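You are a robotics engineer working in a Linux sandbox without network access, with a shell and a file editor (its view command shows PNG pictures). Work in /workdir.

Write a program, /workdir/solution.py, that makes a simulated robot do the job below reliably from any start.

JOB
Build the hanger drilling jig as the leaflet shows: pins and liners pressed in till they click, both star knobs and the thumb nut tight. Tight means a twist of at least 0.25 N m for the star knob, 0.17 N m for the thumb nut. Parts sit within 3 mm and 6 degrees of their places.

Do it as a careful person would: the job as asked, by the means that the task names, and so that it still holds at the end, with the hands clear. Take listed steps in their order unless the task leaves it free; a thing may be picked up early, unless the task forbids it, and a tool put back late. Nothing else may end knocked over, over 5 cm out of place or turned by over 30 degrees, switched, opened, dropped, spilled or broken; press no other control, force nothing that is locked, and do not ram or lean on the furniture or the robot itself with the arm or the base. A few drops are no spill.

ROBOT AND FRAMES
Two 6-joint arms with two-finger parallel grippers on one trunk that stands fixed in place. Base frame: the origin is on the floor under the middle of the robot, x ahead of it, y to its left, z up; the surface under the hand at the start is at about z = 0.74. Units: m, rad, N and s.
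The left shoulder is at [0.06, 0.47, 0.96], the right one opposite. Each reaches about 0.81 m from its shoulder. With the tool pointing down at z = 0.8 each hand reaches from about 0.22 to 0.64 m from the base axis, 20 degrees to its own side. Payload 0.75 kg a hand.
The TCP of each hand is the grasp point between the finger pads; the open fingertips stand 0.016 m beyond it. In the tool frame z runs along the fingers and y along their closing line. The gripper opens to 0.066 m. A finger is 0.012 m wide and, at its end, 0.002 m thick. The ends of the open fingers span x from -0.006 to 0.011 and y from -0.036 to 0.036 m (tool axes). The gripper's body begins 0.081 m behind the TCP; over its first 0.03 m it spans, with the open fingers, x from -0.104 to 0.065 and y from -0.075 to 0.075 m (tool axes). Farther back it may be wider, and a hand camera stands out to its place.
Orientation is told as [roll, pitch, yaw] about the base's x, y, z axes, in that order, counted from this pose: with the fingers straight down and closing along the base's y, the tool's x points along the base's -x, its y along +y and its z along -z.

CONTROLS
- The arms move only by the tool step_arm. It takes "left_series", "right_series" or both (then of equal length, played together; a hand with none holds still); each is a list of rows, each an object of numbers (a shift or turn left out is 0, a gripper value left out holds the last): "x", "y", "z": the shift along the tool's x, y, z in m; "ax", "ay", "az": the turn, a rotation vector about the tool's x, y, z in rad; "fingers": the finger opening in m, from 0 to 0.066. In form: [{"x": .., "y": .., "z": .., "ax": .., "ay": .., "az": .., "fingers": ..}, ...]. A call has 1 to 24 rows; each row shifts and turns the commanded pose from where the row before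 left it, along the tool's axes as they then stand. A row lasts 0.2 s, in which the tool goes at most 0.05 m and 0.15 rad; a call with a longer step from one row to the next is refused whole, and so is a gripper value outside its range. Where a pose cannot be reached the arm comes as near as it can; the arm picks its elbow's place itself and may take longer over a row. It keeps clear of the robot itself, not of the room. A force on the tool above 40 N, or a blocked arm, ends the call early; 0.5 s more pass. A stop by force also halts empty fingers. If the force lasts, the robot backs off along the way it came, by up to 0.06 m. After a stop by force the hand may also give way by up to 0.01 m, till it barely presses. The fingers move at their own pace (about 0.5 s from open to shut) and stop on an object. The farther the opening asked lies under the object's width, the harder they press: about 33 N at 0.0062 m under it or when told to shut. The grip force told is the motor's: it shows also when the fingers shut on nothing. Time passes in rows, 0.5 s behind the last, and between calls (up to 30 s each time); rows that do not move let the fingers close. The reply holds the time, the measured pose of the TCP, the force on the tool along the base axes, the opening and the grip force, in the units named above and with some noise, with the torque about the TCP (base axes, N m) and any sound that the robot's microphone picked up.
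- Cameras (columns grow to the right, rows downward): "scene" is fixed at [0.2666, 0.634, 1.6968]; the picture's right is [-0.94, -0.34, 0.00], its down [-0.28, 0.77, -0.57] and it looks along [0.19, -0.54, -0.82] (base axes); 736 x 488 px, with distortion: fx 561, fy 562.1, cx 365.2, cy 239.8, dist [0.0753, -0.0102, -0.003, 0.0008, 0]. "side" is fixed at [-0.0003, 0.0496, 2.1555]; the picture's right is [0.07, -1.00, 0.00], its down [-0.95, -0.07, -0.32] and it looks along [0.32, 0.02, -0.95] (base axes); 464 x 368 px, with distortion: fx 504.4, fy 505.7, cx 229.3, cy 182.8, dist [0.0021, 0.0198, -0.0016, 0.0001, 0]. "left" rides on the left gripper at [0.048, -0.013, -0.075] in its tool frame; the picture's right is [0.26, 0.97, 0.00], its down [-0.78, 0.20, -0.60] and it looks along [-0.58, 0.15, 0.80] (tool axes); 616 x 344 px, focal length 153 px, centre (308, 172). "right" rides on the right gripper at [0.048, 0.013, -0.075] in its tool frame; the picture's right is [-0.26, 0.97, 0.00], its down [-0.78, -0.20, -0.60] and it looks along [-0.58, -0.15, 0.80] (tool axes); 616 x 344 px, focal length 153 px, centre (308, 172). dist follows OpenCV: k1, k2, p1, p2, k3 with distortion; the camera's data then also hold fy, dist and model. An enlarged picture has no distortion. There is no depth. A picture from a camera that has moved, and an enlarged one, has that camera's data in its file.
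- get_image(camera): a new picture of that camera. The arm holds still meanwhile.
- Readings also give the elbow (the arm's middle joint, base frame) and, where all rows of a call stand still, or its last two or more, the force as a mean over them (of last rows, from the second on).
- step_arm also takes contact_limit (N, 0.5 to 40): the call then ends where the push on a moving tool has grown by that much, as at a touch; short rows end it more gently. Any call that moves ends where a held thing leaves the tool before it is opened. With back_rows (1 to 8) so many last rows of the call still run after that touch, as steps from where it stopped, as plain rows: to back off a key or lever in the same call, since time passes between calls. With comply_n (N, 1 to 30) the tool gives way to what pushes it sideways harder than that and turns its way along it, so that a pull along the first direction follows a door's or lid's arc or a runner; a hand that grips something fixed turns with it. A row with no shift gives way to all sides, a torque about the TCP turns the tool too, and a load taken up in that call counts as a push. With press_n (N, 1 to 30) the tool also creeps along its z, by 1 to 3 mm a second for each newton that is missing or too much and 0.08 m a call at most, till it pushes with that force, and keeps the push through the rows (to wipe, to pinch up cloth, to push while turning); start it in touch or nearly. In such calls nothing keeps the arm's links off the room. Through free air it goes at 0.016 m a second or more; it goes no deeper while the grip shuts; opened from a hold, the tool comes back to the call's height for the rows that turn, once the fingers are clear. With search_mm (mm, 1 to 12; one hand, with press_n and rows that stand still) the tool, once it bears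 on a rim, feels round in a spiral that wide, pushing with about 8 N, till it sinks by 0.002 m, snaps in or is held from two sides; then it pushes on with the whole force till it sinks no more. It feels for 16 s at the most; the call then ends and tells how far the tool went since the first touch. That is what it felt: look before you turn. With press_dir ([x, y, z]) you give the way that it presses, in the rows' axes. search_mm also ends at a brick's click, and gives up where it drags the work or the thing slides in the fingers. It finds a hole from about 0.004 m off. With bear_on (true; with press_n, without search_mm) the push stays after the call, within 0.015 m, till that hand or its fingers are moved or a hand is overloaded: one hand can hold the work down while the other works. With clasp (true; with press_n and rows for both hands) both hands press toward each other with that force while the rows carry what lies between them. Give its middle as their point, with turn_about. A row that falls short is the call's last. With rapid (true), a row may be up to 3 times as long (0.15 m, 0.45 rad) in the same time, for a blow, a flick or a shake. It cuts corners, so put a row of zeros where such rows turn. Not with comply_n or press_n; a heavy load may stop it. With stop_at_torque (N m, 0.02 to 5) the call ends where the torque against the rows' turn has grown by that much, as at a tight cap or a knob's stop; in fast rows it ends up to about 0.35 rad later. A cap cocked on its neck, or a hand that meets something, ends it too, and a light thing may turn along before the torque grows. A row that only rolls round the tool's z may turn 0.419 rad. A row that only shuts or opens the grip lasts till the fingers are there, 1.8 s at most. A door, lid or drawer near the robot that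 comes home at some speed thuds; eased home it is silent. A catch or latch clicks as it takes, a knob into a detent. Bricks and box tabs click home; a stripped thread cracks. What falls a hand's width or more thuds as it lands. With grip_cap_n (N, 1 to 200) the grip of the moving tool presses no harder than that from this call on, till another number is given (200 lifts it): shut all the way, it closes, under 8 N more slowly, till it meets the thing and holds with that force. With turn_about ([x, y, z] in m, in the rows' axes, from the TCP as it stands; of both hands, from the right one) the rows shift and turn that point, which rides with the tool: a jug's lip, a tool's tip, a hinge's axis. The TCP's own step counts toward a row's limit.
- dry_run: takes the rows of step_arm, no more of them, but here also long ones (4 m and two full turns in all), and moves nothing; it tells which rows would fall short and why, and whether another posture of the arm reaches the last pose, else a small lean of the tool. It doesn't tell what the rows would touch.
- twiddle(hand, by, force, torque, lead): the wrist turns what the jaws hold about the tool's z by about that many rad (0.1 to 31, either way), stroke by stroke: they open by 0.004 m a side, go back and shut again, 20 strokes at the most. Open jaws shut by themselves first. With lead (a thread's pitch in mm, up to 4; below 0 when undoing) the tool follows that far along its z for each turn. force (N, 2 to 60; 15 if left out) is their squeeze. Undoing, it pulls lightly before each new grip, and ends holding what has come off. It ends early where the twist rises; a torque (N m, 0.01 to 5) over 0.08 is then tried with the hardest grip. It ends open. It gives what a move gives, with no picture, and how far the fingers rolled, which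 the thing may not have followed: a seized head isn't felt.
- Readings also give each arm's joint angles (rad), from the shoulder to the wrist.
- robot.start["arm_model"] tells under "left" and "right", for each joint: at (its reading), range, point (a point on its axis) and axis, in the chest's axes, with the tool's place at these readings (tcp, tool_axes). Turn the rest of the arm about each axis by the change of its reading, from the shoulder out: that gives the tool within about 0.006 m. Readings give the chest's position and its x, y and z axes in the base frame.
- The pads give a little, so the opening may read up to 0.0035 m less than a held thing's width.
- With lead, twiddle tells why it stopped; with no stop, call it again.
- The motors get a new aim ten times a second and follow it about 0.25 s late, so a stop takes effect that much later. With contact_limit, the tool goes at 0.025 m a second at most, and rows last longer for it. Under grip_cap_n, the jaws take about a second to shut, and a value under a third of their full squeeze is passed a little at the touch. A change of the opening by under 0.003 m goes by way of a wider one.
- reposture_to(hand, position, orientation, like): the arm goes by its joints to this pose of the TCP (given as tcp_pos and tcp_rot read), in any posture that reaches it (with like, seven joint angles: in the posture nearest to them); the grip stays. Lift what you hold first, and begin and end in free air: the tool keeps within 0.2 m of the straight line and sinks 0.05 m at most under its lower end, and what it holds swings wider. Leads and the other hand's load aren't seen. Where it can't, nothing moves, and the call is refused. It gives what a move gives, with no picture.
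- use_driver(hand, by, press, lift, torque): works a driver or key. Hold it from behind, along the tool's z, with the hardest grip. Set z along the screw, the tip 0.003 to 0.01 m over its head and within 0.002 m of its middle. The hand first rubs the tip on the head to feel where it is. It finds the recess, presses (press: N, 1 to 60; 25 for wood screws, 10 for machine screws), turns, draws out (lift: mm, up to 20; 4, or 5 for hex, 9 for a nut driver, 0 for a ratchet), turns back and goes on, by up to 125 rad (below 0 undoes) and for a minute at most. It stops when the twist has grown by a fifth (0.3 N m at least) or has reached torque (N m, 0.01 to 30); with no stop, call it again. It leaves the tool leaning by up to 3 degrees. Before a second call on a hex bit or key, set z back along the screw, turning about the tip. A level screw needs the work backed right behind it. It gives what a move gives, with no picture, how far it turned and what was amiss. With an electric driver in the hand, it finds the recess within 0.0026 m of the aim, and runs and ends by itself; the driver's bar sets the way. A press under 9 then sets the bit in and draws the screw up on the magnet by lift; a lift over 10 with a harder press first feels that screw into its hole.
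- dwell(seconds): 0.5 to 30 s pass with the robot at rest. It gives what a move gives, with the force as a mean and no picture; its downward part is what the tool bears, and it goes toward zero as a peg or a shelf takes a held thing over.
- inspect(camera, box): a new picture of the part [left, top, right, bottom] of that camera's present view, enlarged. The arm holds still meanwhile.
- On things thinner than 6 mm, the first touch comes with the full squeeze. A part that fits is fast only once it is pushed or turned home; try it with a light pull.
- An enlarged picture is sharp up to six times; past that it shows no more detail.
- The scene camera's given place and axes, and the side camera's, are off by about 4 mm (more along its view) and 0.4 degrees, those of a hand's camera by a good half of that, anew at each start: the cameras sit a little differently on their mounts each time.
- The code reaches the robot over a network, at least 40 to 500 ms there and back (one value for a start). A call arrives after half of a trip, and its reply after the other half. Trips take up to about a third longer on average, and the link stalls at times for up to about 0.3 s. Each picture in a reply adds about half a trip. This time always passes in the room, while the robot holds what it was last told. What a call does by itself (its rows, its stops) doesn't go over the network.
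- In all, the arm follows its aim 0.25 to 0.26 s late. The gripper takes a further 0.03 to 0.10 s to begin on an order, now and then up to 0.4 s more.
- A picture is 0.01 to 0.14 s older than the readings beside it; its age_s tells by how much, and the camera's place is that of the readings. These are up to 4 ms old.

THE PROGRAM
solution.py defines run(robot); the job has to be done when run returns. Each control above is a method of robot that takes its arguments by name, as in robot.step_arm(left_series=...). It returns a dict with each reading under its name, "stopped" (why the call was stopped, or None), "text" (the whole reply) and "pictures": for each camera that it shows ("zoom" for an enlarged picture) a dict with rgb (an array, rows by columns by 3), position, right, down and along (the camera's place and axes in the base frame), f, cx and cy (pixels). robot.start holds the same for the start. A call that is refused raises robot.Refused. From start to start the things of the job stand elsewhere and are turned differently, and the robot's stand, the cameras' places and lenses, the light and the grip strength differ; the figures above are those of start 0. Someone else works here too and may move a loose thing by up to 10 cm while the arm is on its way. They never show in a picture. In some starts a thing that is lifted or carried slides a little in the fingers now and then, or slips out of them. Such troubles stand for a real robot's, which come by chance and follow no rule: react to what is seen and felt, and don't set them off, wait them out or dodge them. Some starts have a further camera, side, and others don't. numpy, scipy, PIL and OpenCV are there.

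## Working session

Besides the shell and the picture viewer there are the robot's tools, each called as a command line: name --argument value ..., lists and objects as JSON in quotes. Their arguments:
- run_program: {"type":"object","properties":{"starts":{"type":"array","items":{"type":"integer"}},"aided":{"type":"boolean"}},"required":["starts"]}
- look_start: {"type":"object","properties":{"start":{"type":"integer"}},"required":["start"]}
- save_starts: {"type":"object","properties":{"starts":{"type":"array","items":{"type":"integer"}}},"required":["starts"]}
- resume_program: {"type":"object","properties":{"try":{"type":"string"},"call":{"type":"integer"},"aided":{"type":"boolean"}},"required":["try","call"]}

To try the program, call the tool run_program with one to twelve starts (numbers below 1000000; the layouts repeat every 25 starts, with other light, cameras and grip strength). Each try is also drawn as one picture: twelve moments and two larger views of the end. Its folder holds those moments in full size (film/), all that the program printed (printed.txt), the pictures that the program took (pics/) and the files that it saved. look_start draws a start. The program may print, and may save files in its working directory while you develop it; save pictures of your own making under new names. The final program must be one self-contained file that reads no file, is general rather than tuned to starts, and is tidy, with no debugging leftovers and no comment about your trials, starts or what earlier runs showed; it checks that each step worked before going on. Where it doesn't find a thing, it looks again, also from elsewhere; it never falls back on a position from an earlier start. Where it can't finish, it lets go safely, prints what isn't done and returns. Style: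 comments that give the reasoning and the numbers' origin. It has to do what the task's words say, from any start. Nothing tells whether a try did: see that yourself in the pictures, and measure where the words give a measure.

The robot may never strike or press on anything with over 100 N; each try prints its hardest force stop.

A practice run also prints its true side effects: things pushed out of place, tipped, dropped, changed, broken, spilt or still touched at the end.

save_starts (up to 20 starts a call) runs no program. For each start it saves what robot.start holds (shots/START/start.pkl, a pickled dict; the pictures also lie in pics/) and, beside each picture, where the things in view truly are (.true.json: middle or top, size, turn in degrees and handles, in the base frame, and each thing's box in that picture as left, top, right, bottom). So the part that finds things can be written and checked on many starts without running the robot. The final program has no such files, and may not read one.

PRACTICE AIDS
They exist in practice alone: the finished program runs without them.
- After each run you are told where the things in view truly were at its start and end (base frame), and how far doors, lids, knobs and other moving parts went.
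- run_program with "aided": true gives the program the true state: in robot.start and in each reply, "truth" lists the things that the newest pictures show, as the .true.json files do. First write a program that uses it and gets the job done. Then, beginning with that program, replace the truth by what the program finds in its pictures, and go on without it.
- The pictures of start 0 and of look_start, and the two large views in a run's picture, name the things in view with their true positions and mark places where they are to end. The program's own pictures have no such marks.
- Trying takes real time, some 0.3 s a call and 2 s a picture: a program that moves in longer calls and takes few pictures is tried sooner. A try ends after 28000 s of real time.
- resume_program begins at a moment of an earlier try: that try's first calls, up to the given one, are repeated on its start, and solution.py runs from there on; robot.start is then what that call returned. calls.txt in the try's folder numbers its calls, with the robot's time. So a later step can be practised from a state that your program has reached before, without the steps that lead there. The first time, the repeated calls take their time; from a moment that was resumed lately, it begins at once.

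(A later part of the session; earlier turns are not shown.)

```bash
cd /workdir; sed -n 288,308p src/k_job.py; cat src/e_arm.py
```

```text
        was, axes = hand @ arm.held, hand[:3, [0, 2, 1]]
        fit = Fit([view], kind.shape, was, spread(0.8, 0.7, 0.5, 0.7, 1, 1.2), axes=axes)
        swivels = [hand @ pose(PAD) @ turn(Y, a * DEG) @ pose(-PAD) @ arm.held for a in range(-24, 25, 6)]
        if kind is PLATE:  # its round stud can also roll between the pads
            swivels += [was @ turn(Z, a * DEG) for a in range(-18, 19, 3)]
        slid = locate([view], kind.shape, swivels, spread(3, 3, 0.7, 2, 2.5, 5), 10 * MM, 1.25 * MM, most=4, axes=axes)
        say('  held', mmdeg(gap(inv(hand) @ fit.T, arm.held)), '%.2f' % fit.score, fit.count, 'or', mmdeg(gap(inv(hand) @ slid.T, arm.held)), '%.2f' % slid.score, 'opening', round(arm.opening / MM, 1))  #DBG
        note('held', kind=kind.name, view=pack(view), T=fit.T, slid=slid.T, was=was)  #DBG
        arm.held = inv(hand) @ (slid if slid.score > 0.45 and slid.support > 1.25 * fit.support else fit).T
        return view

    def bring(self, arm, target, height, turning=0):
        """Carries the part over the target, turned the way that suits the arm best, and looks at it there."""
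        kind, relief = arm.part.kind, self.relief()
        twins = kind.fine_twins
        # It does no harm if the fingertips land a little before the part does.
        costs = lambda twins: hand_cost(arm, shift(z=3 * MM) @ target @ twins @ inv(arm.held), np.full(len(twins), arm.opening), relief, height, turning)
        cost = costs(twins)
        for _ in range(3):
            say('  place cost %.1f' % cost.min())  #DBG
            if not np.isfinite(cost.min()):


# ---------------------------------------------------------------- the arms

# Link lengths and joint limits from robot.start['arm_model']; its third joint is a dummy.
ELBOW, FOREARM, HAND = (0.05955, 0, 0.3), 0.3, 0.1997
UPPER_ARM, STRAIGHT = norm(ELBOW), np.arctan2(ELBOW[0], ELBOW[2])
LIMITS = np.array([[-3.05, -1.81, STRAIGHT, -3.05, -1.83, -3.05], [3.05, 1.22, 3.10, 3.05, 2.19, 3.05]])
STIFFNESS = np.array([43, 265, 227, 10, 37, 10])  # N m a radian, from the forces read in test pushes
FULL_OPENING = 0.066
PAD = np.array([5, 0, 10]) * MM  # the middle of the patch with which a finger holds


def shoulder(side):
    return shift(0.06, 0.47 * side, 0.96)


def forward(side, q):
    """The tool's pose at joint angles q; side is 1 for the left arm and -1 for the right."""
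    q = np.moveaxis(q, -1, 0)
    return (shoulder(side) @ turn(Z, -side * q[0]) @ turn(Y, q[1]) @ shift(*ELBOW)
            @ turn(Y, q[2] - np.pi / 2) @ shift(FOREARM) @ turn(X, -side * q[3]) @ turn(Y, q[4])
            @ turn(X, -side * q[5]) @ shift(HAND) @ turn(Y, np.pi / 2))


def backward(side, T, like=None):
    """Joint angles for T. Beyond reach the elbow is straight.

    Of the wrist's two postures it takes the one nearer to like, or else the one bent downwards
    unless that rolls the forearm almost over.
    """
    x, y, z = np.moveaxis(T[..., :3, 3] - HAND * T[..., :3, 2] - shoulder(side)[:3, 3], -1, 0)
    bend = np.arccos(np.clip((x * x + y * y + z * z - UPPER_ARM ** 2 - FOREARM ** 2) / (2 * UPPER_ARM * FOREARM), -1, 1))
    swing = np.arctan2(y, x)
    raised = np.arctan2(np.hypot(x, y), z) - np.arctan2(FOREARM * np.sin(bend), UPPER_ARM + FOREARM * np.cos(bend))
    M = turn(Y, np.pi / 2 - raised - bend) @ turn(Z, -swing) @ T @ turn(Y, -np.pi / 2)
    roll, pitch = -side * np.arctan2(M[..., 1, 0], -M[..., 2, 0]), np.arccos(M[..., 0, 0].clip(-1, 1))
    twist = -side * np.arctan2(M[..., 0, 1], M[..., 0, 2])
    flip = np.abs(roll) > 2.2 if like is None else np.abs(wrap(roll - like[3])) > np.pi / 2
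    return np.stack([-side * swing, raised - STRAIGHT, bend + STRAIGHT, wrap(roll + np.pi * flip),
                     np.where(flip, -pitch, pitch), wrap(twist + np.pi * flip)], -1)


def lever(q):
    """How far out from the shoulder the wrist is."""
    return UPPER_ARM * np.sin(q[..., 1] + STRAIGHT) + FOREARM * np.sin(q[..., 1] + q[..., 2])


class Mishap(Exception):
    """A step has not gone as planned, and is to be tried anew."""


class Arm:
    # What the readings leave out, and about how large it is: each joint's zero (6), the shoulder's
    # pose relative to the jig (6), the camera's seat on the hand (6) and the links' bending (3).
    DOUBT = np.r_[[0.05] * 6, spread(8, 8, 4, 0.3, 0.35, 0.5), spread(2.5, 2.5, 2.5, 0.25, 0.25, 0.25), [0.01] * 3]

    def __init__(self, robot, name):
        self.robot, self.name, self.side = robot, name, 1 if name == 'left' else -1
        self.errors, self.sightings, self.tone = np.zeros(len(self.DOUBT)), [], None  # tone: the table's, to its camera
        self.clicked, self.part, self.held = False, None, None  # held: the part's pose in the tool's frame
        self.middles, self.centring = [], np.eye(4)
        self.read(robot.start)
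        self.command = forward(self.side, self.q)
        self.wide = View(robot.start['pictures'][name])
        self.seat = inv(self.command) @ self.wide.T

    def read(self, reply):
        own = {key[len(self.name) + 1:]: value for key, value in reply.items() if key.startswith(self.name)}
        T = pose(own['tcp_pos'], Rotation.from_euler('xyz', own['tcp_rot']).as_matrix()) @ DOWN
        self.q = backward(self.side, T, np.delete(own['joint angles'], 2))
        self.opening, self.stopped, self.text = own['width'], reply['stopped'], reply['text']
        # A catch snaps as it takes, and pops if the part comes out again.
        for sound in re.findall('snap|click|pop', ''.join(re.findall('(?m)^heard.*', self.text))):
            self.clicked = sound != 'pop'
        self.force, self.torque = np.array(own['contact_force']), np.array(own['ft_torque'])
        self.reply = reply  #DBG
        CLOCK[0] = reply['time_s']  #DBG

    # -- the calibrated model

    def bending(self, q, errors):
        """Each joint's error: its zero, and a part that grows with the weight on it."""
        load = np.stack([lever(q) - 0.45, np.sin(q[..., 1] + q[..., 2]) - 0.8,
                         np.sin(q[..., 1] + q[..., 2] + q[..., 4]) - 0.4], -1)
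        return errors[:6] + load * errors[18:] @ np.eye(6)[[1, 2, 4]]

    def stand(self, errors):
        return nudge(shoulder(self.side), errors[6:12]) @ inv(shoulder(self.side))

    def model(self, q, errors):
        return self.stand(errors) @ forward(self.side, q + self.bending(q, errors))

    def joints(self, T, like=None):
        """The angles that the arm reads when the tool truly is at T."""
        q = backward(self.side, inv(self.stand(self.errors)) @ T @ inv(self.centring), like)
        return q - self.bending(q - self.errors[:6], self.errors)

    def hand_at(self, q):
        return self.model(q, self.errors) @ self.centring

    @property
    def hand(self):
        return self.hand_at(self.q)

    @property
    def mount(self):
        return inv(self.centring) @ nudge(self.seat, self.errors[12:18])

    def calibrate(self, view, known, fit):
        """Adds a sighting of a thing whose pose is known, and refits the model to all sightings."""
        # However sharp the picture, the model itself is good to 0.3 mm and 0.1 degrees only.
        doubt = inv(fit.weight) + np.diag(spread(0.3, 0.3, 0.3, 0.1, 0.1, 0.1) ** 2)
        self.sightings.append((view.q, inv(view.T) @ fit.T, known, inv(np.linalg.cholesky(doubt))))
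        q, seen, true, whiten = map(np.array, zip(*self.sightings))

        def misfit(scaled):
            errors = scaled * self.DOUBT
            T = self.model(q, errors) @ nudge(self.seat, errors[12:18]) @ seen
            turned = Rotation.from_matrix((T @ inv(true))[:, :3, :3]).as_rotvec()
            return np.r_[(whiten @ np.c_[(T - true)[:, :3, 3], turned][..., None]).ravel(), scaled]

        result = least_squares(misfit, self.errors / self.DOUBT, loss='soft_l1', f_scale=3)
        self.errors = result.x * self.DOUBT
        self.misfit = misfit(result.x)[:-len(self.DOUBT)].reshape(-1, 6)  #DBG

    def centre(self, aside):
        """Takes note that the middle between the fingers was seen that far aside.

        The calibration places the camera well, but leaves the fingers up to 2 mm in doubt.
        """
        self.middles.append(self.centring[Y, 3] + aside)
        self.centring = shift(y=np.median(self.middles))

    # -- the hand camera

    def rest(self):
        """The arm creeps on after a move, and a picture is older than the pose that comes with it."""
        self.read(self.robot.dwell(seconds=0.5))

    def look(self, point, radius):
        """An enlarged picture of what lies within radius of the point."""
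        self.rest()
        self.wide.T = self.hand @ self.mount
        return self.view(self.wide.pixel(point + radius * np.vstack([np.eye(3), -np.eye(3)])))

    def view(self, pixels):
        view = enlarge(self.robot, self.name, self.wide.size, pixels)
        view.q = backward(self.side, view.T @ inv(self.seat), self.q)
        view.T = self.hand_at(view.q) @ self.mount
        view.blockers = [(finger_shapes(self.opening), inv(self.mount))]
        return view

    # -- moving

    def aim(self, q, heading, push=(0, 0, 0)):
        """The command that brings the joints to q, each coming along its heading, and there exerts push (N).

        Measured in free air: each joint comes to rest sag below its command, and friction stops it
        a further band short of that.
        """
        sag = np.array([0, 0.041 * lever(q), 0.011, -0.001, 0.001, 0])
        band = np.array([0.004, 0.0265 * lever(q) + 0.001, 0.010, 0.003, 0.003, 0.006])
        pads = apply(forward(self.side, q + 1e-5 * np.eye(7, 6)), PAD[None])[:, 0]
        torques = (pads[:6] - pads[6]) / 1e-5 @ np.add(push, [0, 0, self.part.kind.weight if self.part else 0])
        return q - sag + band * np.clip(heading / [0.0005, 0.001, 0.001, 0.002, 0.002, 0.004], -1, 1) + torques / STIFFNESS

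    def swing(self, q, extra=0, high=False):
        """Goes by the joints to q. A long swing may overshoot, so with high it aims as if from below."""
        aim = self.aim(q, np.where([0, high, 0, 0, 0, 0], -1, q - self.q)) + extra
        was = self.q  #DBG
        T = forward(self.side, aim)
        rpy = Rotation.from_matrix((T @ DOWN)[:3, :3]).as_euler('xyz')
        try:
            self.read(self.robot.reposture_to(hand=self.name, position=T[:3, 3].tolist(), orientation=rpy.tolist(),
                                              like=np.insert(aim, 2, 0).tolist()))
        except self.robot.Refused as refusal:
            if np.abs(q - self.q).max() < 0.6:
                raise Mishap(f'the {self.name} arm refused a move ({refusal})') from refusal
            say('  halved')  #DBG
            # It will not turn a held thing by about half a circle in one go.
            self.swing((self.q + q) / 2, high=True)
            return self.swing(q, extra, high)
        self.command = None if self.stopped else T
        note('swing', arm=self.name, was=was, want=q, aim=aim, got=self.q, force=self.force, torque=self.torque)  #DBG
        tell(self)  #DBG
        self.check()

    def check(self, touch_is_fine=False):
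        if self.part and (self.opening < 2.5 * MM or 'left the tool' in (self.stopped or '')):
            part, self.part = self.part, None
            part.T, part.lost = self.hand @ self.held, True
            raise Mishap(f'the {part.kind.name} slipped out')
        if self.stopped and not (touch_is_fine and ('as much as was asked' in self.stopped or 'torque' in self.stopped)):
            raise Mishap(f'the {self.name} arm was stopped ({self.stopped})')

    def rows(self, aims, opening=None, rapid=False):
        """Rows for step_arm through these commands, within its limits of 0.05 m and 0.15 rad a row."""
        if self.command is None:
            self.swing(self.q)
        rows = []
        for aim in aims:
            start, step = self.command, gap(forward(self.side, aim), self.command)
            n = int(max(norm(step[:3]) / 0.045, norm(step[3:]) / 0.145) / (3 if rapid else 1)) + 1
            for k in range(n):
                T = nudge(start, step * (k + 1) / n)
                row = dict(zip(('x', 'y', 'z', 'ax', 'ay', 'az'), gap(inv(self.command) @ T, np.eye(4)).tolist()))
                rows.append(row if opening is None else {**row, 'fingers': float(opening)})
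                self.command = T
        return rows

    def play(self, rows, **options):
        for k in range(0, len(rows), 24):
            self.read(self.robot.step_arm(**{self.name + '_series': rows[k:k + 24]}, **options))
            tell(self)  #DBG
            if self.stopped or 'out of reach' in self.text:
                self.command = None
                break
        self.check('contact_limit' in options or 'stop_at_torque' in options)

    def aims(self, poses, was, push=(0, 0, 0)):
        aims = []
        for T in poses:
            q = self.joints(T, was)
            aims.append(self.aim(q, q - was, push))
            was = q
        return aims

    def line(self, T, pace):
        """The commands for going straight to T, by pace a row."""
        return self.aims(between(self.hand, T, pace), self.q)

    def glide(self, T, pace=12 * MM, opening=None, **options):
        self.play(self.rows(self.line(T, pace), opening), **options)

    def lower(self, T):
        """Goes slowly down to T; tells whether nothing stopped it. Friction alone reads up to 15 N."""
        self.glide(T, 5 * MM, contact_limit=22)
        return not self.stopped

    def settle(self, T, within=MM, tries=3):
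        """Corrects the pose till the pads, or the held part's foot, are that near sideways; height matters less.

        Every move ends with a scatter of about 0.7 mm, so much less than a millimetre is not to be had.
        """
        q, extra, before = self.joints(T, self.q), 0, 0
        point = self.held if self.part else pose(PAD)
        for _ in range(tries):
            off = gap(T @ point, self.hand @ point)
            if norm(off[:2]) < within and abs(off[2]) < 1.5 * within and norm(off[3:]) < 20 * within:
                break
            # A joint that stays short on the same side needs more than the usual push.
            short = q - self.q
            extra, before = np.where(short * before > 0, extra + short / 2, 0), short
            self.swing(q, extra)
        note('settle', tries=_, off=gap(T, self.hand))  #DBG

    def grip(self, opening, **options):
        self.play([{'fingers': float(opening)}], **options)

    def off(self, goal):
        """How far the held part is from the goal."""
        return gap(self.hand @ self.held, goal)

    def tool(self, goal, height=0):
        """The tool's pose that has the held part that high over the goal."""
        return shift(z=height) @ goal @ inv(self.held)


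def enlarge(robot, camera, size, pixels):
    """The least enlargement, six times at most, of a camera's picture that holds these pixels."""
    low, high = pixels.min(0).clip(0, size), pixels.max(0).clip(0, size)
    span = size * max(((high - low) / size).max(), 1 / 6)
    corner = np.clip((low + high - span) / 2, 0, size - span)
    box = np.rint(np.r_[corner, corner + span]).astype(int).tolist()
    return View(robot.inspect(camera=camera, box=box)['pictures']['zoom'])
#DBG{

CLOCK, LOG, BEGAN = [0], [], time.time()
np.set_printoptions(precision=1, suppress=True, linewidth=200)
SAID = []
def say(*words): SAID.append(' '.join(map(str, ('%6.1f' % CLOCK[0], *words))))
def tell(arm):
    lines = [l for l in arm.text.splitlines() if not l.startswith(('left_', 'right_', 'chest', 'time_s', 'left joints', 'right joints', 'stops so far', 'stopped in'))]
    if lines or arm.stopped: say('   >>', arm.stopped, lines)
def note(tag, **data): LOG.append(dict(tag=tag, t=CLOCK[0], **data))
def mmdeg(g): return np.r_[g[:3] / MM, g[3:] / DEG]
def pack(view):
    return dict(jpg=cv2.imencode('.jpg', view.rgb, [cv2.IMWRITE_JPEG_QUALITY, 97, cv2.IMWRITE_JPEG_SAMPLING_FACTOR, cv2.IMWRITE_JPEG_SAMPLING_FACTOR_444])[1], T=view.T, f=view.f, centre=view.centre, q=getattr(view, 'q', None),
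                blockers=[([(m.planes) for m, _ in s.members] if isinstance(s, Group) else None, T) for s, T in view.blockers])
def unpack(d):
    v = View(dict(rgb=cv2.imdecode(d['jpg'], 1), f=d['f'], cx=d['centre'][0] + .5, cy=d['centre'][1] + .5, position=d['T'][:3, 3], right=d['T'][:3, 0], down=d['T'][:3, 1], along=d['T'][:3, 2]))
    v.q = d['q']
    for planes, T in d['blockers']:
        if planes is None: continue
        members = []
        for p in planes:
            c = Convex.__new__(Convex); c.planes = p; members.append((c, np.eye(4)))
        v.blockers.append((Group(members), T))
    return v
def dump(): pickle.dump(LOG, open('log.pkl', 'wb')); open('say.txt', 'w').write('\n'.join(SAID) + '\n'); print('sim', round(CLOCK[0]), 'real', round(time.time() - BEGAN))
#DBG}
#DBG{
def show(arm, goal, tag=''):
    say('   ', tag, mmdeg(arm.off(goal)), 'F', arm.force, 'M', arm.torque * 10, 'w %.1f' % (arm.opening / MM))
#DBG}
```

```bash
cd /workdir; cat src/c_parts.py src/j_find.py
```

```text
# ---------------------------------------------------------------- the kit, as measured in close-up pictures

def skin(shape, step=1.5 * MM):
    """Points all over a shape's surface."""
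    points = grid(*(np.linspace(a + 1e-4, b - 1e-4, int((b - a) / step) + 2) for a, b in zip(shape.low, shape.high)))
    inside = np.array([shape.depth(layer) > 0 for layer in points])
    return points[inside & ~binary_erosion(inside)]


def core(shape, count=120):
    """Some points well inside a shape."""
    points = np.random.default_rng(0).uniform(shape.low, shape.high, (50 * count, 3))
    return points[shape.depth(points) > 2 * MM][:count]


class Kind:
    """A sort of part, upright, with its origin under its middle.

    ways: in how many turns about its axis it looks the same (0: it is round).
    grips: where the pads may take it, best first: (height, width, poses of the closing line from y).
        The last ones only serve to shift or turn over one that lies awkwardly.
    rests: how else it can lie on a table, as turns (axis, degrees).
    tips: such turns from which it falls upright when it is let go.
    reversible: it looks the same upside down.
    weight: in N, for the sag of the arm; the heavy ones are reckoned as aluminium.
    dark: only its silhouette shows from afar.
    """

    def __init__(self, name, colour, shape, ways=0, grips=(), rests=(), reversible=False, weight=0.4, tips=(), dark=False):
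        self.name, self.colour, self.shape, self.ways, self.grips = name, colour, shape, ways, grips
        self.skin, self.core, self.weight = skin(shape), core(shape), weight
        self.looks = Silhouette(shape) if dark else shape
        self.middle = np.array([0, 0, shape.high[2] / 2])
        self.radius = norm(shape.points - self.middle, axis=1).max()
        self.rests = [self.tipped(*rest) for rest in [(X, 0), *rests]]
        self.tips = [self.tipped(*tip) for tip in tips]
        tilts = range(15, max([60] + [angle for _, angle in rests]), 15)
        rolls = {2: (0, 90), 5: (0, 36)}.get(ways, [0])
        self.leans = [self.tipped(Y, angle, roll) for roll in rolls for angle in tilts]
        spins = turn(Z, np.arange(ways or 72) * 2 * np.pi / (ways or 72))
        self.fine_twins = np.vstack([spins] + reversible * [spins @ shift(*2 * self.middle) @ turn(X, np.pi)])
        self.twins = self.fine_twins[::1 if ways else 3]

    def tipped(self, axis, degrees, roll=0):
        """The pose, turned so, with the middle over the origin and the lowest point level with it."""
        T = turn(axis, degrees * DEG) @ turn(Z, roll * DEG) @ shift(*-self.middle)
        return shift(z=-apply(T, self.shape.points)[:, 2].min()) @ T

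    def topples(self, T):
        return np.isclose(T[..., 2, 2, None], [tip[2, 2] for tip in self.tips]).any(-1)


BOTH = (-1, 1)
BASE = Kind('base', 'grey', Shape(
    [Box(170, 230, 0.5, 17.6)] + [Rod(8, 17, 18.5, x=i * 73, y=j * 103) for i in BOTH for j in BOTH],
    [Box(131.5, 41.3, 6, 17.6), Box(34, 74, 6, 17.6)] + [Box(61.6, 27.6, 15, 17.6, y=j * 85) for j in BOTH]
    + [Rod(10, 3, 17.6, x=70, y=j * 45) for j in BOTH],
    [Rod(9.8, 10, 92.5, (0, 1), y=j * 85) for j in BOTH]))
RACK = Kind('rack', 'wood', Shape(
    [Box(165, 105, 0.4, 23.3)], [Rod(d, 3, 23.3, x=x, y=j * 31) for x, d in ((-60, 21), (0, 14.5), (60, 10)) for j in BOTH]), 1)

ACROSS = [np.eye(4)]
ENDWISE = [turn(X, k * np.pi / 2) for k in BOTH]
ASIDE = [shift(2.5 * MM)]  # a little off the axis, where the fingertips would else touch something


def off_centre(mm):
    return [shift(k * mm * MM) for k in BOTH]


PIN = Kind('stop pin', 'grey', Shape([Rod(10, 0, 11.5, (1, 0)), Rod(16, 11.5, 40, (0.6, 1.5))]),
           0, [(29, 16, ACROSS), (22, 16, ACROSS), (29, 16, ASIDE), (35, 16, ACROSS), (20, 40, [ASIDE[0] @ ENDWISE[0]]),
               (4, 10, ACROSS)], [(Y, 90), (Y, 180)])
STRIP = Kind('backing strip', 'wood', Shape([Box(130, 39.8, 0.4, 11.6)]),
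             2, [(7, 40, ACROSS), (8.5, 40, ACROSS), (6, 12, ENDWISE), (8, 40, off_centre(25)), (8, 40, off_centre(50))],
             [(X, 90)], True, tips=[(X, 66)])
RISER = Kind('riser', 'blue', Shape([Box(60, 26, 0, 47.8)], [Rod(11.6, 0, 47.8)]),
             2, [(35, 26, ACROSS), (24, 26, ACROSS), (24, 48, ENDWISE), (43, 26, ACROSS), (43, 26, off_centre(16))],
             [(X, 90), (Y, 90)], True, 1.9)
# The plate hangs level from its own stud, which the jaws can take from any side.
PLATE = Kind('guide plate', 'red', Shape(
    [Box(50, 200, 0.3, 11.6), Box(140, 50, 0.3, 11.6)],
    [Box(41.3, 21.2, 9, 11.6)] + [Rod(11, 0.3, 11.6, y=j * 85) for j in BOTH] + [Rod(20, 0.3, 11.6, x=j * 45) for j in BOTH],
    [Rod(5.4, 9, 35.8, (0, 0.6))]), 2, [(22, 6, turn(Z, np.arange(0, 180, 15) * DEG))], weight=4.3)
WASHER = Kind('washer', 'grey', Shape([Rod(25, 0, 8, (0.7, 0.7))], [Rod(10.8, 0, 8)]),
              0, [(6.5, 25, ACROSS), (8.3, 25, ACROSS), (4, 25, ACROSS), (4, 8, [shift(8 * MM) @ ENDWISE[0]])], [(Y, 90)], True)
# A star knob is held between a lobe and the hollow opposite.
KNOB = Kind('star knob', 'grey', Shape([Rod(21.8, 0, 15.7), Rod(38.3, 15.7, 28, (0, 3.3), lobes=1.85)]),
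            5, [(20.5, 38.5, [shift(1.8 * MM) @ turn(Z, k * np.pi / 2) for k in BOTH]), (6, 22, ACROSS), (14, 28, ENDWISE[:1])],
            [(Y, -90), (Y, 90), (Y, -62), (Y, 180)], dark=True)
LINER = Kind('liner', 'yellow', Shape([Rod(19.9, 0, 12.2, (0.8, 0)), Rod(26, 12.2, 19.7, (0, 0.7))], [Rod(14.3, 0, 19.7)]),
             0, [(18.5, 26, ACROSS), (20.3, 26, ACROSS), (16, 26, ACROSS), (20.3, 26, ASIDE), (3, 20, ACROSS),
                 (10, 20, ENDWISE[:1]), (10, 29, [shift(y=1.5 * MM) @ turn(X, 40 * DEG)])],
             [(Y, 90), (Y, 76), (Y, 180)])
BUSHING = Kind('bushing', 'grey', Shape(
    [Rod(14.1, 0, 19.3, (0.8, 0)), Rod(32, 19.3, 23, (0, 0.7)), Rod(23.8, 23, 37, (0, 0.7))], [Rod(9, 0, 37)]),
    0, [(31.5, 24, ACROSS), (21, 32, ACROSS), (35, 24, ACROSS), (31.5, 24, ASIDE), (6, 14, ACROSS),
        (18.5, 41, [shift(y=2.5 * MM) @ turn(X, 63 * DEG)])], [(Y, 106), (Y, 65), (Y, 180)])
KEEPER = Kind('keeper bar', 'yellow', Shape([Box(39.7, 20, 0, 16.1), Box(64, 20, 16.1, 20.9)], [Rod(7.1, 0, 20.9)]),
              2, [(13, 20, ACROSS), (10.5, 21, ENDWISE), (4, 40, [shift(y=k * 4.5 * MM) @ turn(Z, np.pi / 2) for k in BOTH]),
                  (17, 20, off_centre(12)), (18, 20, off_centre(25)), (4, 20, off_centre(12))], [(X, 90), (Y, 180)], tips=[(X, 28)])
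NUT = Kind('thumb nut', 'yellow', Shape([Rod(18.5, 0, 8), Rod(25, 8, 17.8, (0, 0.7))], [Rod(6.4, 0, 17.8)]),
           0, [(13, 25, ACROSS), (15, 25, ACROSS), (8.5, 25, ACROSS), (9, 18, ENDWISE[:1]),
               (9, 28, [shift(y=1.5 * MM) @ turn(X, 39 * DEG)]), (1.5, 18.5, ACROSS)],
           [(Y, 90), (Y, 68), (Y, 180)])
KINDS = [PIN, STRIP, RISER, PLATE, WASHER, KNOB, LINER, BUSHING, KEEPER, NUT]


class Place:
    """Where a part belongs on its holder. It goes the last depth (mm) down a hole or a stud."""

    def __init__(self, kind, holder, x, y, z, depth):
        self.kind, self.holder, self.T, self.depth = kind, holder, shift(x * MM, y * MM, z * MM), depth * MM


# The leaflet's steps in their order. The base's studs end 93.5 mm over the table, the risers at
# 64 mm and the plate at 76 mm; the plate's own stud ends 35.8 mm over its underside.
STEPS = [[Place(PIN, BASE, 70, j * 45, 6.2, 11.5) for j in BOTH],
         [Place(STRIP, BASE, 0, 0, 6, 11.5)],
         [Place(RISER, BASE, 0, j * 85, 15, 78.5) for j in BOTH],
         [Place(PLATE, BASE, 0, 0, 64, 29.5)],
         [Place(WASHER, BASE, 0, j * 85, 76, 17.5) for j in BOTH],
         [Place(KNOB, BASE, 0, j * 85, 84, 9.5) for j in BOTH],
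         [Place(LINER, PLATE, j * 45, 0, -0.4, 12.2) for j in BOTH],
         [Place(BUSHING, PLATE, j * 45, 0, 0.8, 19.3) for j in BOTH],
         [Place(KEEPER, PLATE, 0, 0, 9, 26.8)],
         [Place(NUT, PLATE, 0, 0, 29.9, 5.9)]]
PLACES = sum(STEPS, [])
PRESSED = (PIN, LINER)
# The threads are M10 and M6: the pitch, the twist (N m) that the job calls tight, and how far
# under its width the part is gripped while it runs down (about 5 N a millimetre).
SCREWED = {KNOB: (1.5 * MM, 0.25, 2.5 * MM), NUT: (1 * MM, 0.17, 5 * MM)}


class Part:
    """place: where it has been put in. home: it is also down, clicked or tight."""

    def __init__(self, kind, T):
        self.kind, self.T, self.place, self.home, self.lost, self.tamped = kind, T, None, False, False, 0

    @property
    def middle(self):
        return apply(self.T, self.kind.middle)

    @property
    def skin(self):
        return apply(self.T, self.kind.skin)


# ---------------------------------------------------------------- finding things on the table

# Colours as the logarithms of red over green and of blue over green, less those of the table.
# Measured so, they are the same in any light and camera to about 0.03.
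PALETTE = {'table': (0, 0), 'grey': (0.05, 0.08), 'wood': (0.26, -0.26), 'yellow': (0.3, -0.6),
           'red': (0.7, 0), 'blue': (-0.15, 0.3)}
UNSEEN = len(PALETTE)


def tones(view):
    red, green, blue = cv2.split(np.log(cv2.GaussianBlur(view.rgb.astype(np.float32), (0, 0), 1) + 6))
    return np.dstack([red - green, blue - green])


def table_tone(views):
    """The commonest colour of the table's plane in one camera's views."""
    points = grid(np.arange(0.3, 0.65, 0.005), np.arange(-0.45, 0.45, 0.005), [TABLE]).reshape(-1, 3)
    samples = np.vstack([tones(v)[tuple(v.pixel(points[v.sees(points)]).astype(int).T[::-1])] for v in views])
    bins = np.arange(-1, 1, 0.005)
    counts = gaussian_filter(np.histogram2d(*samples.T, bins)[0], 3)
    return bins[np.array(np.unravel_index(counts.argmax(), counts.shape))]


def paint(view, tone):
    """Gives each pixel its nearest colour of the palette; UNSEEN on the fingers and towards the horizon."""
    labels = norm(tones(view)[:, :, None] - np.float32(tone + [*PALETTE.values()]), axis=-1).argmin(-1)
    pixels = grid(*(np.linspace(3, size - 4, size // 4) for size in view.size))
    rays = np.dstack([(pixels - view.centre) / view.f, np.ones(pixels.shape[:2])]) @ view.T[:3, :3].T
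    rays /= norm(rays, axis=-1, keepdims=True)
    seen = view.sees(view.T[:3, 3] + 0.3 * rays) & (rays[..., 2] < -0.4)
    view.colours = cv2.medianBlur(np.uint8(np.where(cv2.resize(np.uint8(seen.T), view.size), labels, UNSEEN)), 7)
    return view


class Volume:
    """A grid over the table that tells, for each point, in how many views it shows each colour.

    ground: the cells in which a part may be; all of the table if it is left out.
    """
    CORNER, STEP, SIZE = np.array([0.17, -0.63, TABLE]), 3 * MM, (224, 420, 50)

    def __init__(self, views, ground=None):
        self.floor = self.CORNER + self.STEP * grid(*map(np.arange, self.SIZE[:2]), [0])[:, :, 0]
        self.counts = np.zeros((UNSEEN, *self.SIZE), np.uint8)
        for view in views:
            # Each level of the grid is a plane, which a homography maps into the picture.
            camera = np.array([[view.f, 0, view.centre[0]], [0, view.f, view.centre[1]], [0, 0, 1]]) @ view.T[:3, :3].T
            levels = [camera @ np.c_[[0, 1, 0], [1, 0, 0], (self.CORNER - view.T[:3, 3]) / self.STEP + [0, 0, k]]
                      for k in range(self.SIZE[2])]
            seen = [cv2.warpPerspective(view.colours, H, self.SIZE[1::-1], None, cv2.INTER_NEAREST | cv2.WARP_INVERSE_MAP,
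                                        cv2.BORDER_CONSTANT, UNSEEN) for H in levels]
            self.counts += np.stack(seen, -1) == np.arange(UNSEEN, dtype=np.uint8)[:, None, None, None]
        self.total = np.maximum(self.counts.sum(0, np.uint8), 1)
        self.ground = self.table() if ground is None else ground

    def share(self, colour, roots, points):
        """The mean share of views that show the colour at these points, counted from each root."""
        strides = [self.SIZE[1] * self.SIZE[2], self.SIZE[2], 1]
        index = np.add.outer(*(np.rint(p / self.STEP).astype(int) @ strides for p in (roots - self.CORNER, points)))
        # One view alone tells too little.
        views = np.maximum(self.total.take(index, mode='clip'), np.float32(2.5))
        return (self.counts[[*PALETTE].index(colour)].take(index, mode='clip') / views).mean(1)

    def strange(self, relief, size):
        """Where no view shows the table, nor does the relief explain that, over a patch of that size."""
        hidden = (self.counts[0, :, :, 0] == 0) & (relief.headroom(self.floor[:, :, None], 4) > -MM)
        return cv2.morphologyEx(np.uint8(hidden), cv2.MORPH_OPEN, disc(size / self.STEP)) > 0

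    def roots(self, kind, relief, raised):
        """Where a part may stand: on the bare table, or else on, in and against the things of the relief."""
        x, y, _ = np.moveaxis(self.floor, -1, 0)
        larger = cv2.dilate(np.uint8(self.strange(relief, 2 * kind.radius + 8 * MM)), disc(7))
        points = self.floor[self.ground & (x < 0.775) & (np.abs(y) < 0.56) & (larger == 0)]
        if not raised:
            return points[relief.headroom(points[:, None], 2) > -MM]
        low, high = ((extreme(relief.heights, disc(9))[relief.cells(points)] - TABLE) / self.STEP
                     for extreme in (cv2.erode, cv2.dilate))
        near = relief.headroom(points[:, None], int(kind.radius / MM) + 12) < -MM
        return np.vstack([points[near & (low < k + 0.6) & (high > k - 0.6)] + [0, 0, k * self.STEP] for k in range(36)])

    def table(self):
        """The cells that are the table's: those seen as such, and all that lie behind them."""
        seen = cv2.morphologyEx(np.uint8(2 * self.counts[0, :, :, 0] > self.total[:, :, 0]), cv2.MORPH_OPEN, disc(7))
        _, patches, sizes, _ = cv2.connectedComponentsWithStats(seen)
        hull = cv2.convexHull(cv2.findNonZero(np.uint8(patches == 1 + sizes[1:, cv2.CC_STAT_AREA].argmax())))
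        return np.maximum.accumulate(cv2.fillConvexPoly(0 * seen, hull, 1), 0) > 0

    def clutter(self, relief):
        """The relief of the things that do not belong to the job.

        Such a thing ends below the first level through which the table is seen. No view looks over
        the leaflets, but they lean back at 60 degrees from their feet.
        """
        # Tall things hide some of the table round them from all views.
        strange = self.strange(relief, 20 * MM) & self.ground & (relief.headroom(self.floor[:, :, None], 36) > -30 * MM)
        rows = np.arange(self.SIZE[0])[:, None]
        behind = rows - np.maximum.accumulate(np.where(strange, 0, rows), 0)
        free = self.counts[0] > 0
        heights = np.minimum(np.where(free.any(-1), free.argmax(-1) * self.STEP, 0.3), 20 * MM + 1.75 * behind * self.STEP)
        tops = (self.floor + heights[..., None] * [0, 0, 1])[strange]
        clutter = Relief()
        clutter.add(np.vstack([tops + offset for offset in level_shifts(MM, 2 * MM)]))
        return clutter


def in_sight(view, points):
    """Which points lie in the free part of the picture, with their columns and rows."""
    uv = view.pixel(points)
    u, v = np.clip(uv, 0, view.size - 1).astype(int).T
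    return ((uv > 8) & (uv < view.size - 8)).all(-1) & (view.colours[v, u] != UNSEEN), u, v


def best_views(views, point, most):
    """Those that see the point largest and most from above."""
    def worth(view):
        ray = view.T[:3, 3] - point
        return in_sight(view, point)[0] * view.f * ray[2] / (ray @ ray)
    return [view for view in sorted(views, key=worth)[-most:] if worth(view)]


def busiest(views, points, radius):
    """Which points are near the few where the views show unexplained edges of all directions, as a round part has."""
    total, count = np.full(len(points), np.log(0.01)), 1
    for view in views:
        seen, u, v = in_sight(view, points)
        if seen.any():
            span = radius * view.f / np.median(norm(points[seen] - view.T[:3, 3], axis=1))
            busy = np.log([cv2.GaussianBlur(edges ** 2, (0, 0), span / 7) + 1e-3 for edges in view.edge_maps(4)]).mean(0)
            total, count = total + seen * busy[v // 4 + 1, u // 4 + 1], count + seen
    return (norm(points[:, None] - points[peaks(np.exp(total / count), points, 25 * MM, 10)], axis=-1) < 22 * MM).any(1)


def postures(kind, rests):
    """The poses at the origin that a part can have in these rests, 15 degrees or 10 mm apart."""
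    found = []
    for rest in rests:
        period = 360 if abs(rest[2, 2]) < 0.99 else 360 / (kind.ways or 360)
        found += [turn(Z, yaw * DEG) @ rest for yaw in np.arange(0, period, min(15, 0.6 / kind.radius))]
    return found


# The search goes from the easy and the common to the rare: the kinds, their rests, and whether on
# top of other things. What has been found is a floor and a screen for what comes later.
LARGE = [PLATE, STRIP, RISER]
STAGES = [(LARGE, 'upright', False), ([kind for kind in KINDS if kind not in LARGE], 'upright', False),
          (KINDS, 'lying', False), (KINDS, 'upright', True), (KINDS, 'lying', True), (KINDS, 'leaning', True)]
# How far off a guessed pose may be: on the bare table, and anywhere else.
LEVEL, FREE = spread(3, 3, 0.3, 0.5, 0.5, 8), spread(3, 3, 2.5, 4, 4, 8)


def merit(views, kind, fits):
    """The fits' score, marked down for what other things hide: a scrap of an outline fits anywhere."""
    whole = sum(len(view.outline(kind.looks, fits[0].T)[0]) for view in views)
    return sum(fit.score * fit.count for fit in fits) / (0.7 * sum(fit.count for fit in fits) + 0.3 * max(whole, 50))


def candidates(views, volume, kind, rest, raised, relief, around):
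    """Fits of the kind wherever its colour shows; on the bare table, only where it also stands out."""
    def shows(roots, points):
        # Steel mirrors what it lies on.
        colours = [kind.colour] + ['red', 'wood'] * (raised and kind in (PIN, WASHER, BUSHING))
        return sum(volume.share(colour, roots, points) for colour in colours)

    roots, starts = volume.roots(kind, relief, raised), []
    if raised and kind.colour == BASE.colour:
        roots = roots[busiest(views, roots + [0, 0, 0.6 * kind.radius], kind.radius)]
    for T in postures(kind, {'upright': kind.rests[:1], 'lying': kind.rests[1:], 'leaning': kind.leans}[rest]):
        # Only the top shows a steel part's colour: its sides mirror the table.
        core = apply(T, kind.core)
        core = core[np.argsort(core[:, 2], kind='stable')[-len(core) // 4:]]
        at = roots[shows(roots, core[::len(core) // 4]) > 0.3]
        inside = shows(at, core)
        at, inside = at[inside > 0.45], inside[inside > 0.45]
        if not raised:
            ring = core + 18 * MM * core * [1, 1, 0] / (norm(core[:, :2], axis=1, keepdims=True) + 1e-9)
            at = at[inside - shows(at, ring) > 0.25]
        while len(at):
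            # The outline changes little within a few centimetres.
            near = norm(at - at[0] - [15 * MM, 0, 0], axis=1) < 40 * MM
            middle, shifts, at = at[near].mean(0), at[near] - at[near].mean(0), at[~near]
            scores = sweep(best_views(views, middle + core.mean(0), 4), kind.looks, shift(*middle) @ T, shifts, volume.STEP)
            starts += [(scores[k], shift(*middle + shifts[k]) @ T) for k in peaks(scores, shifts, 15 * MM, 2)]
    sigma = FREE if raised else LEVEL
    found, tried = [], []
    for _, T in sorted(starts, key=lambda start: -start[0]):
        middle = apply(T, kind.middle)
        if len(tried) < (90 if raised else 12) and sum(norm(middle - other) < 15 * MM for other in tried) < 3:
            tried.append(middle)
            best = best_views(views, middle, 6)
            fit = Fit(best, kind.looks, T, sigma, around(middle), (8, 4))
            found.append((merit(best, kind, [fit]), Part(kind, fit.T)))
    return found


def close_fit(views, kind, guesses, sigma, others):
    """The best fit of the kind to close-ups, with its score. At such a scale the views disagree by some
    pixels, so each is scored on its own."""
    T = locate(views, kind.looks, guesses, sigma, 8 * MM, 2 * MM, others).T
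    fits = [Fit([view], kind.looks, T, spread(1, 1, 0.5, 0.5, 0.5, 2), others, (8, 4)) for view in views]
    return merit(views, kind, fits), Part(kind, T)


def overlap(part, other):
    """Whether two things cannot both be there."""
    return any((b.kind.shape.depth(apply(inv(b.T) @ a.T, a.kind.core)) > 0).mean() > 0.12 for a, b in ((part, other), (other, part)))
```

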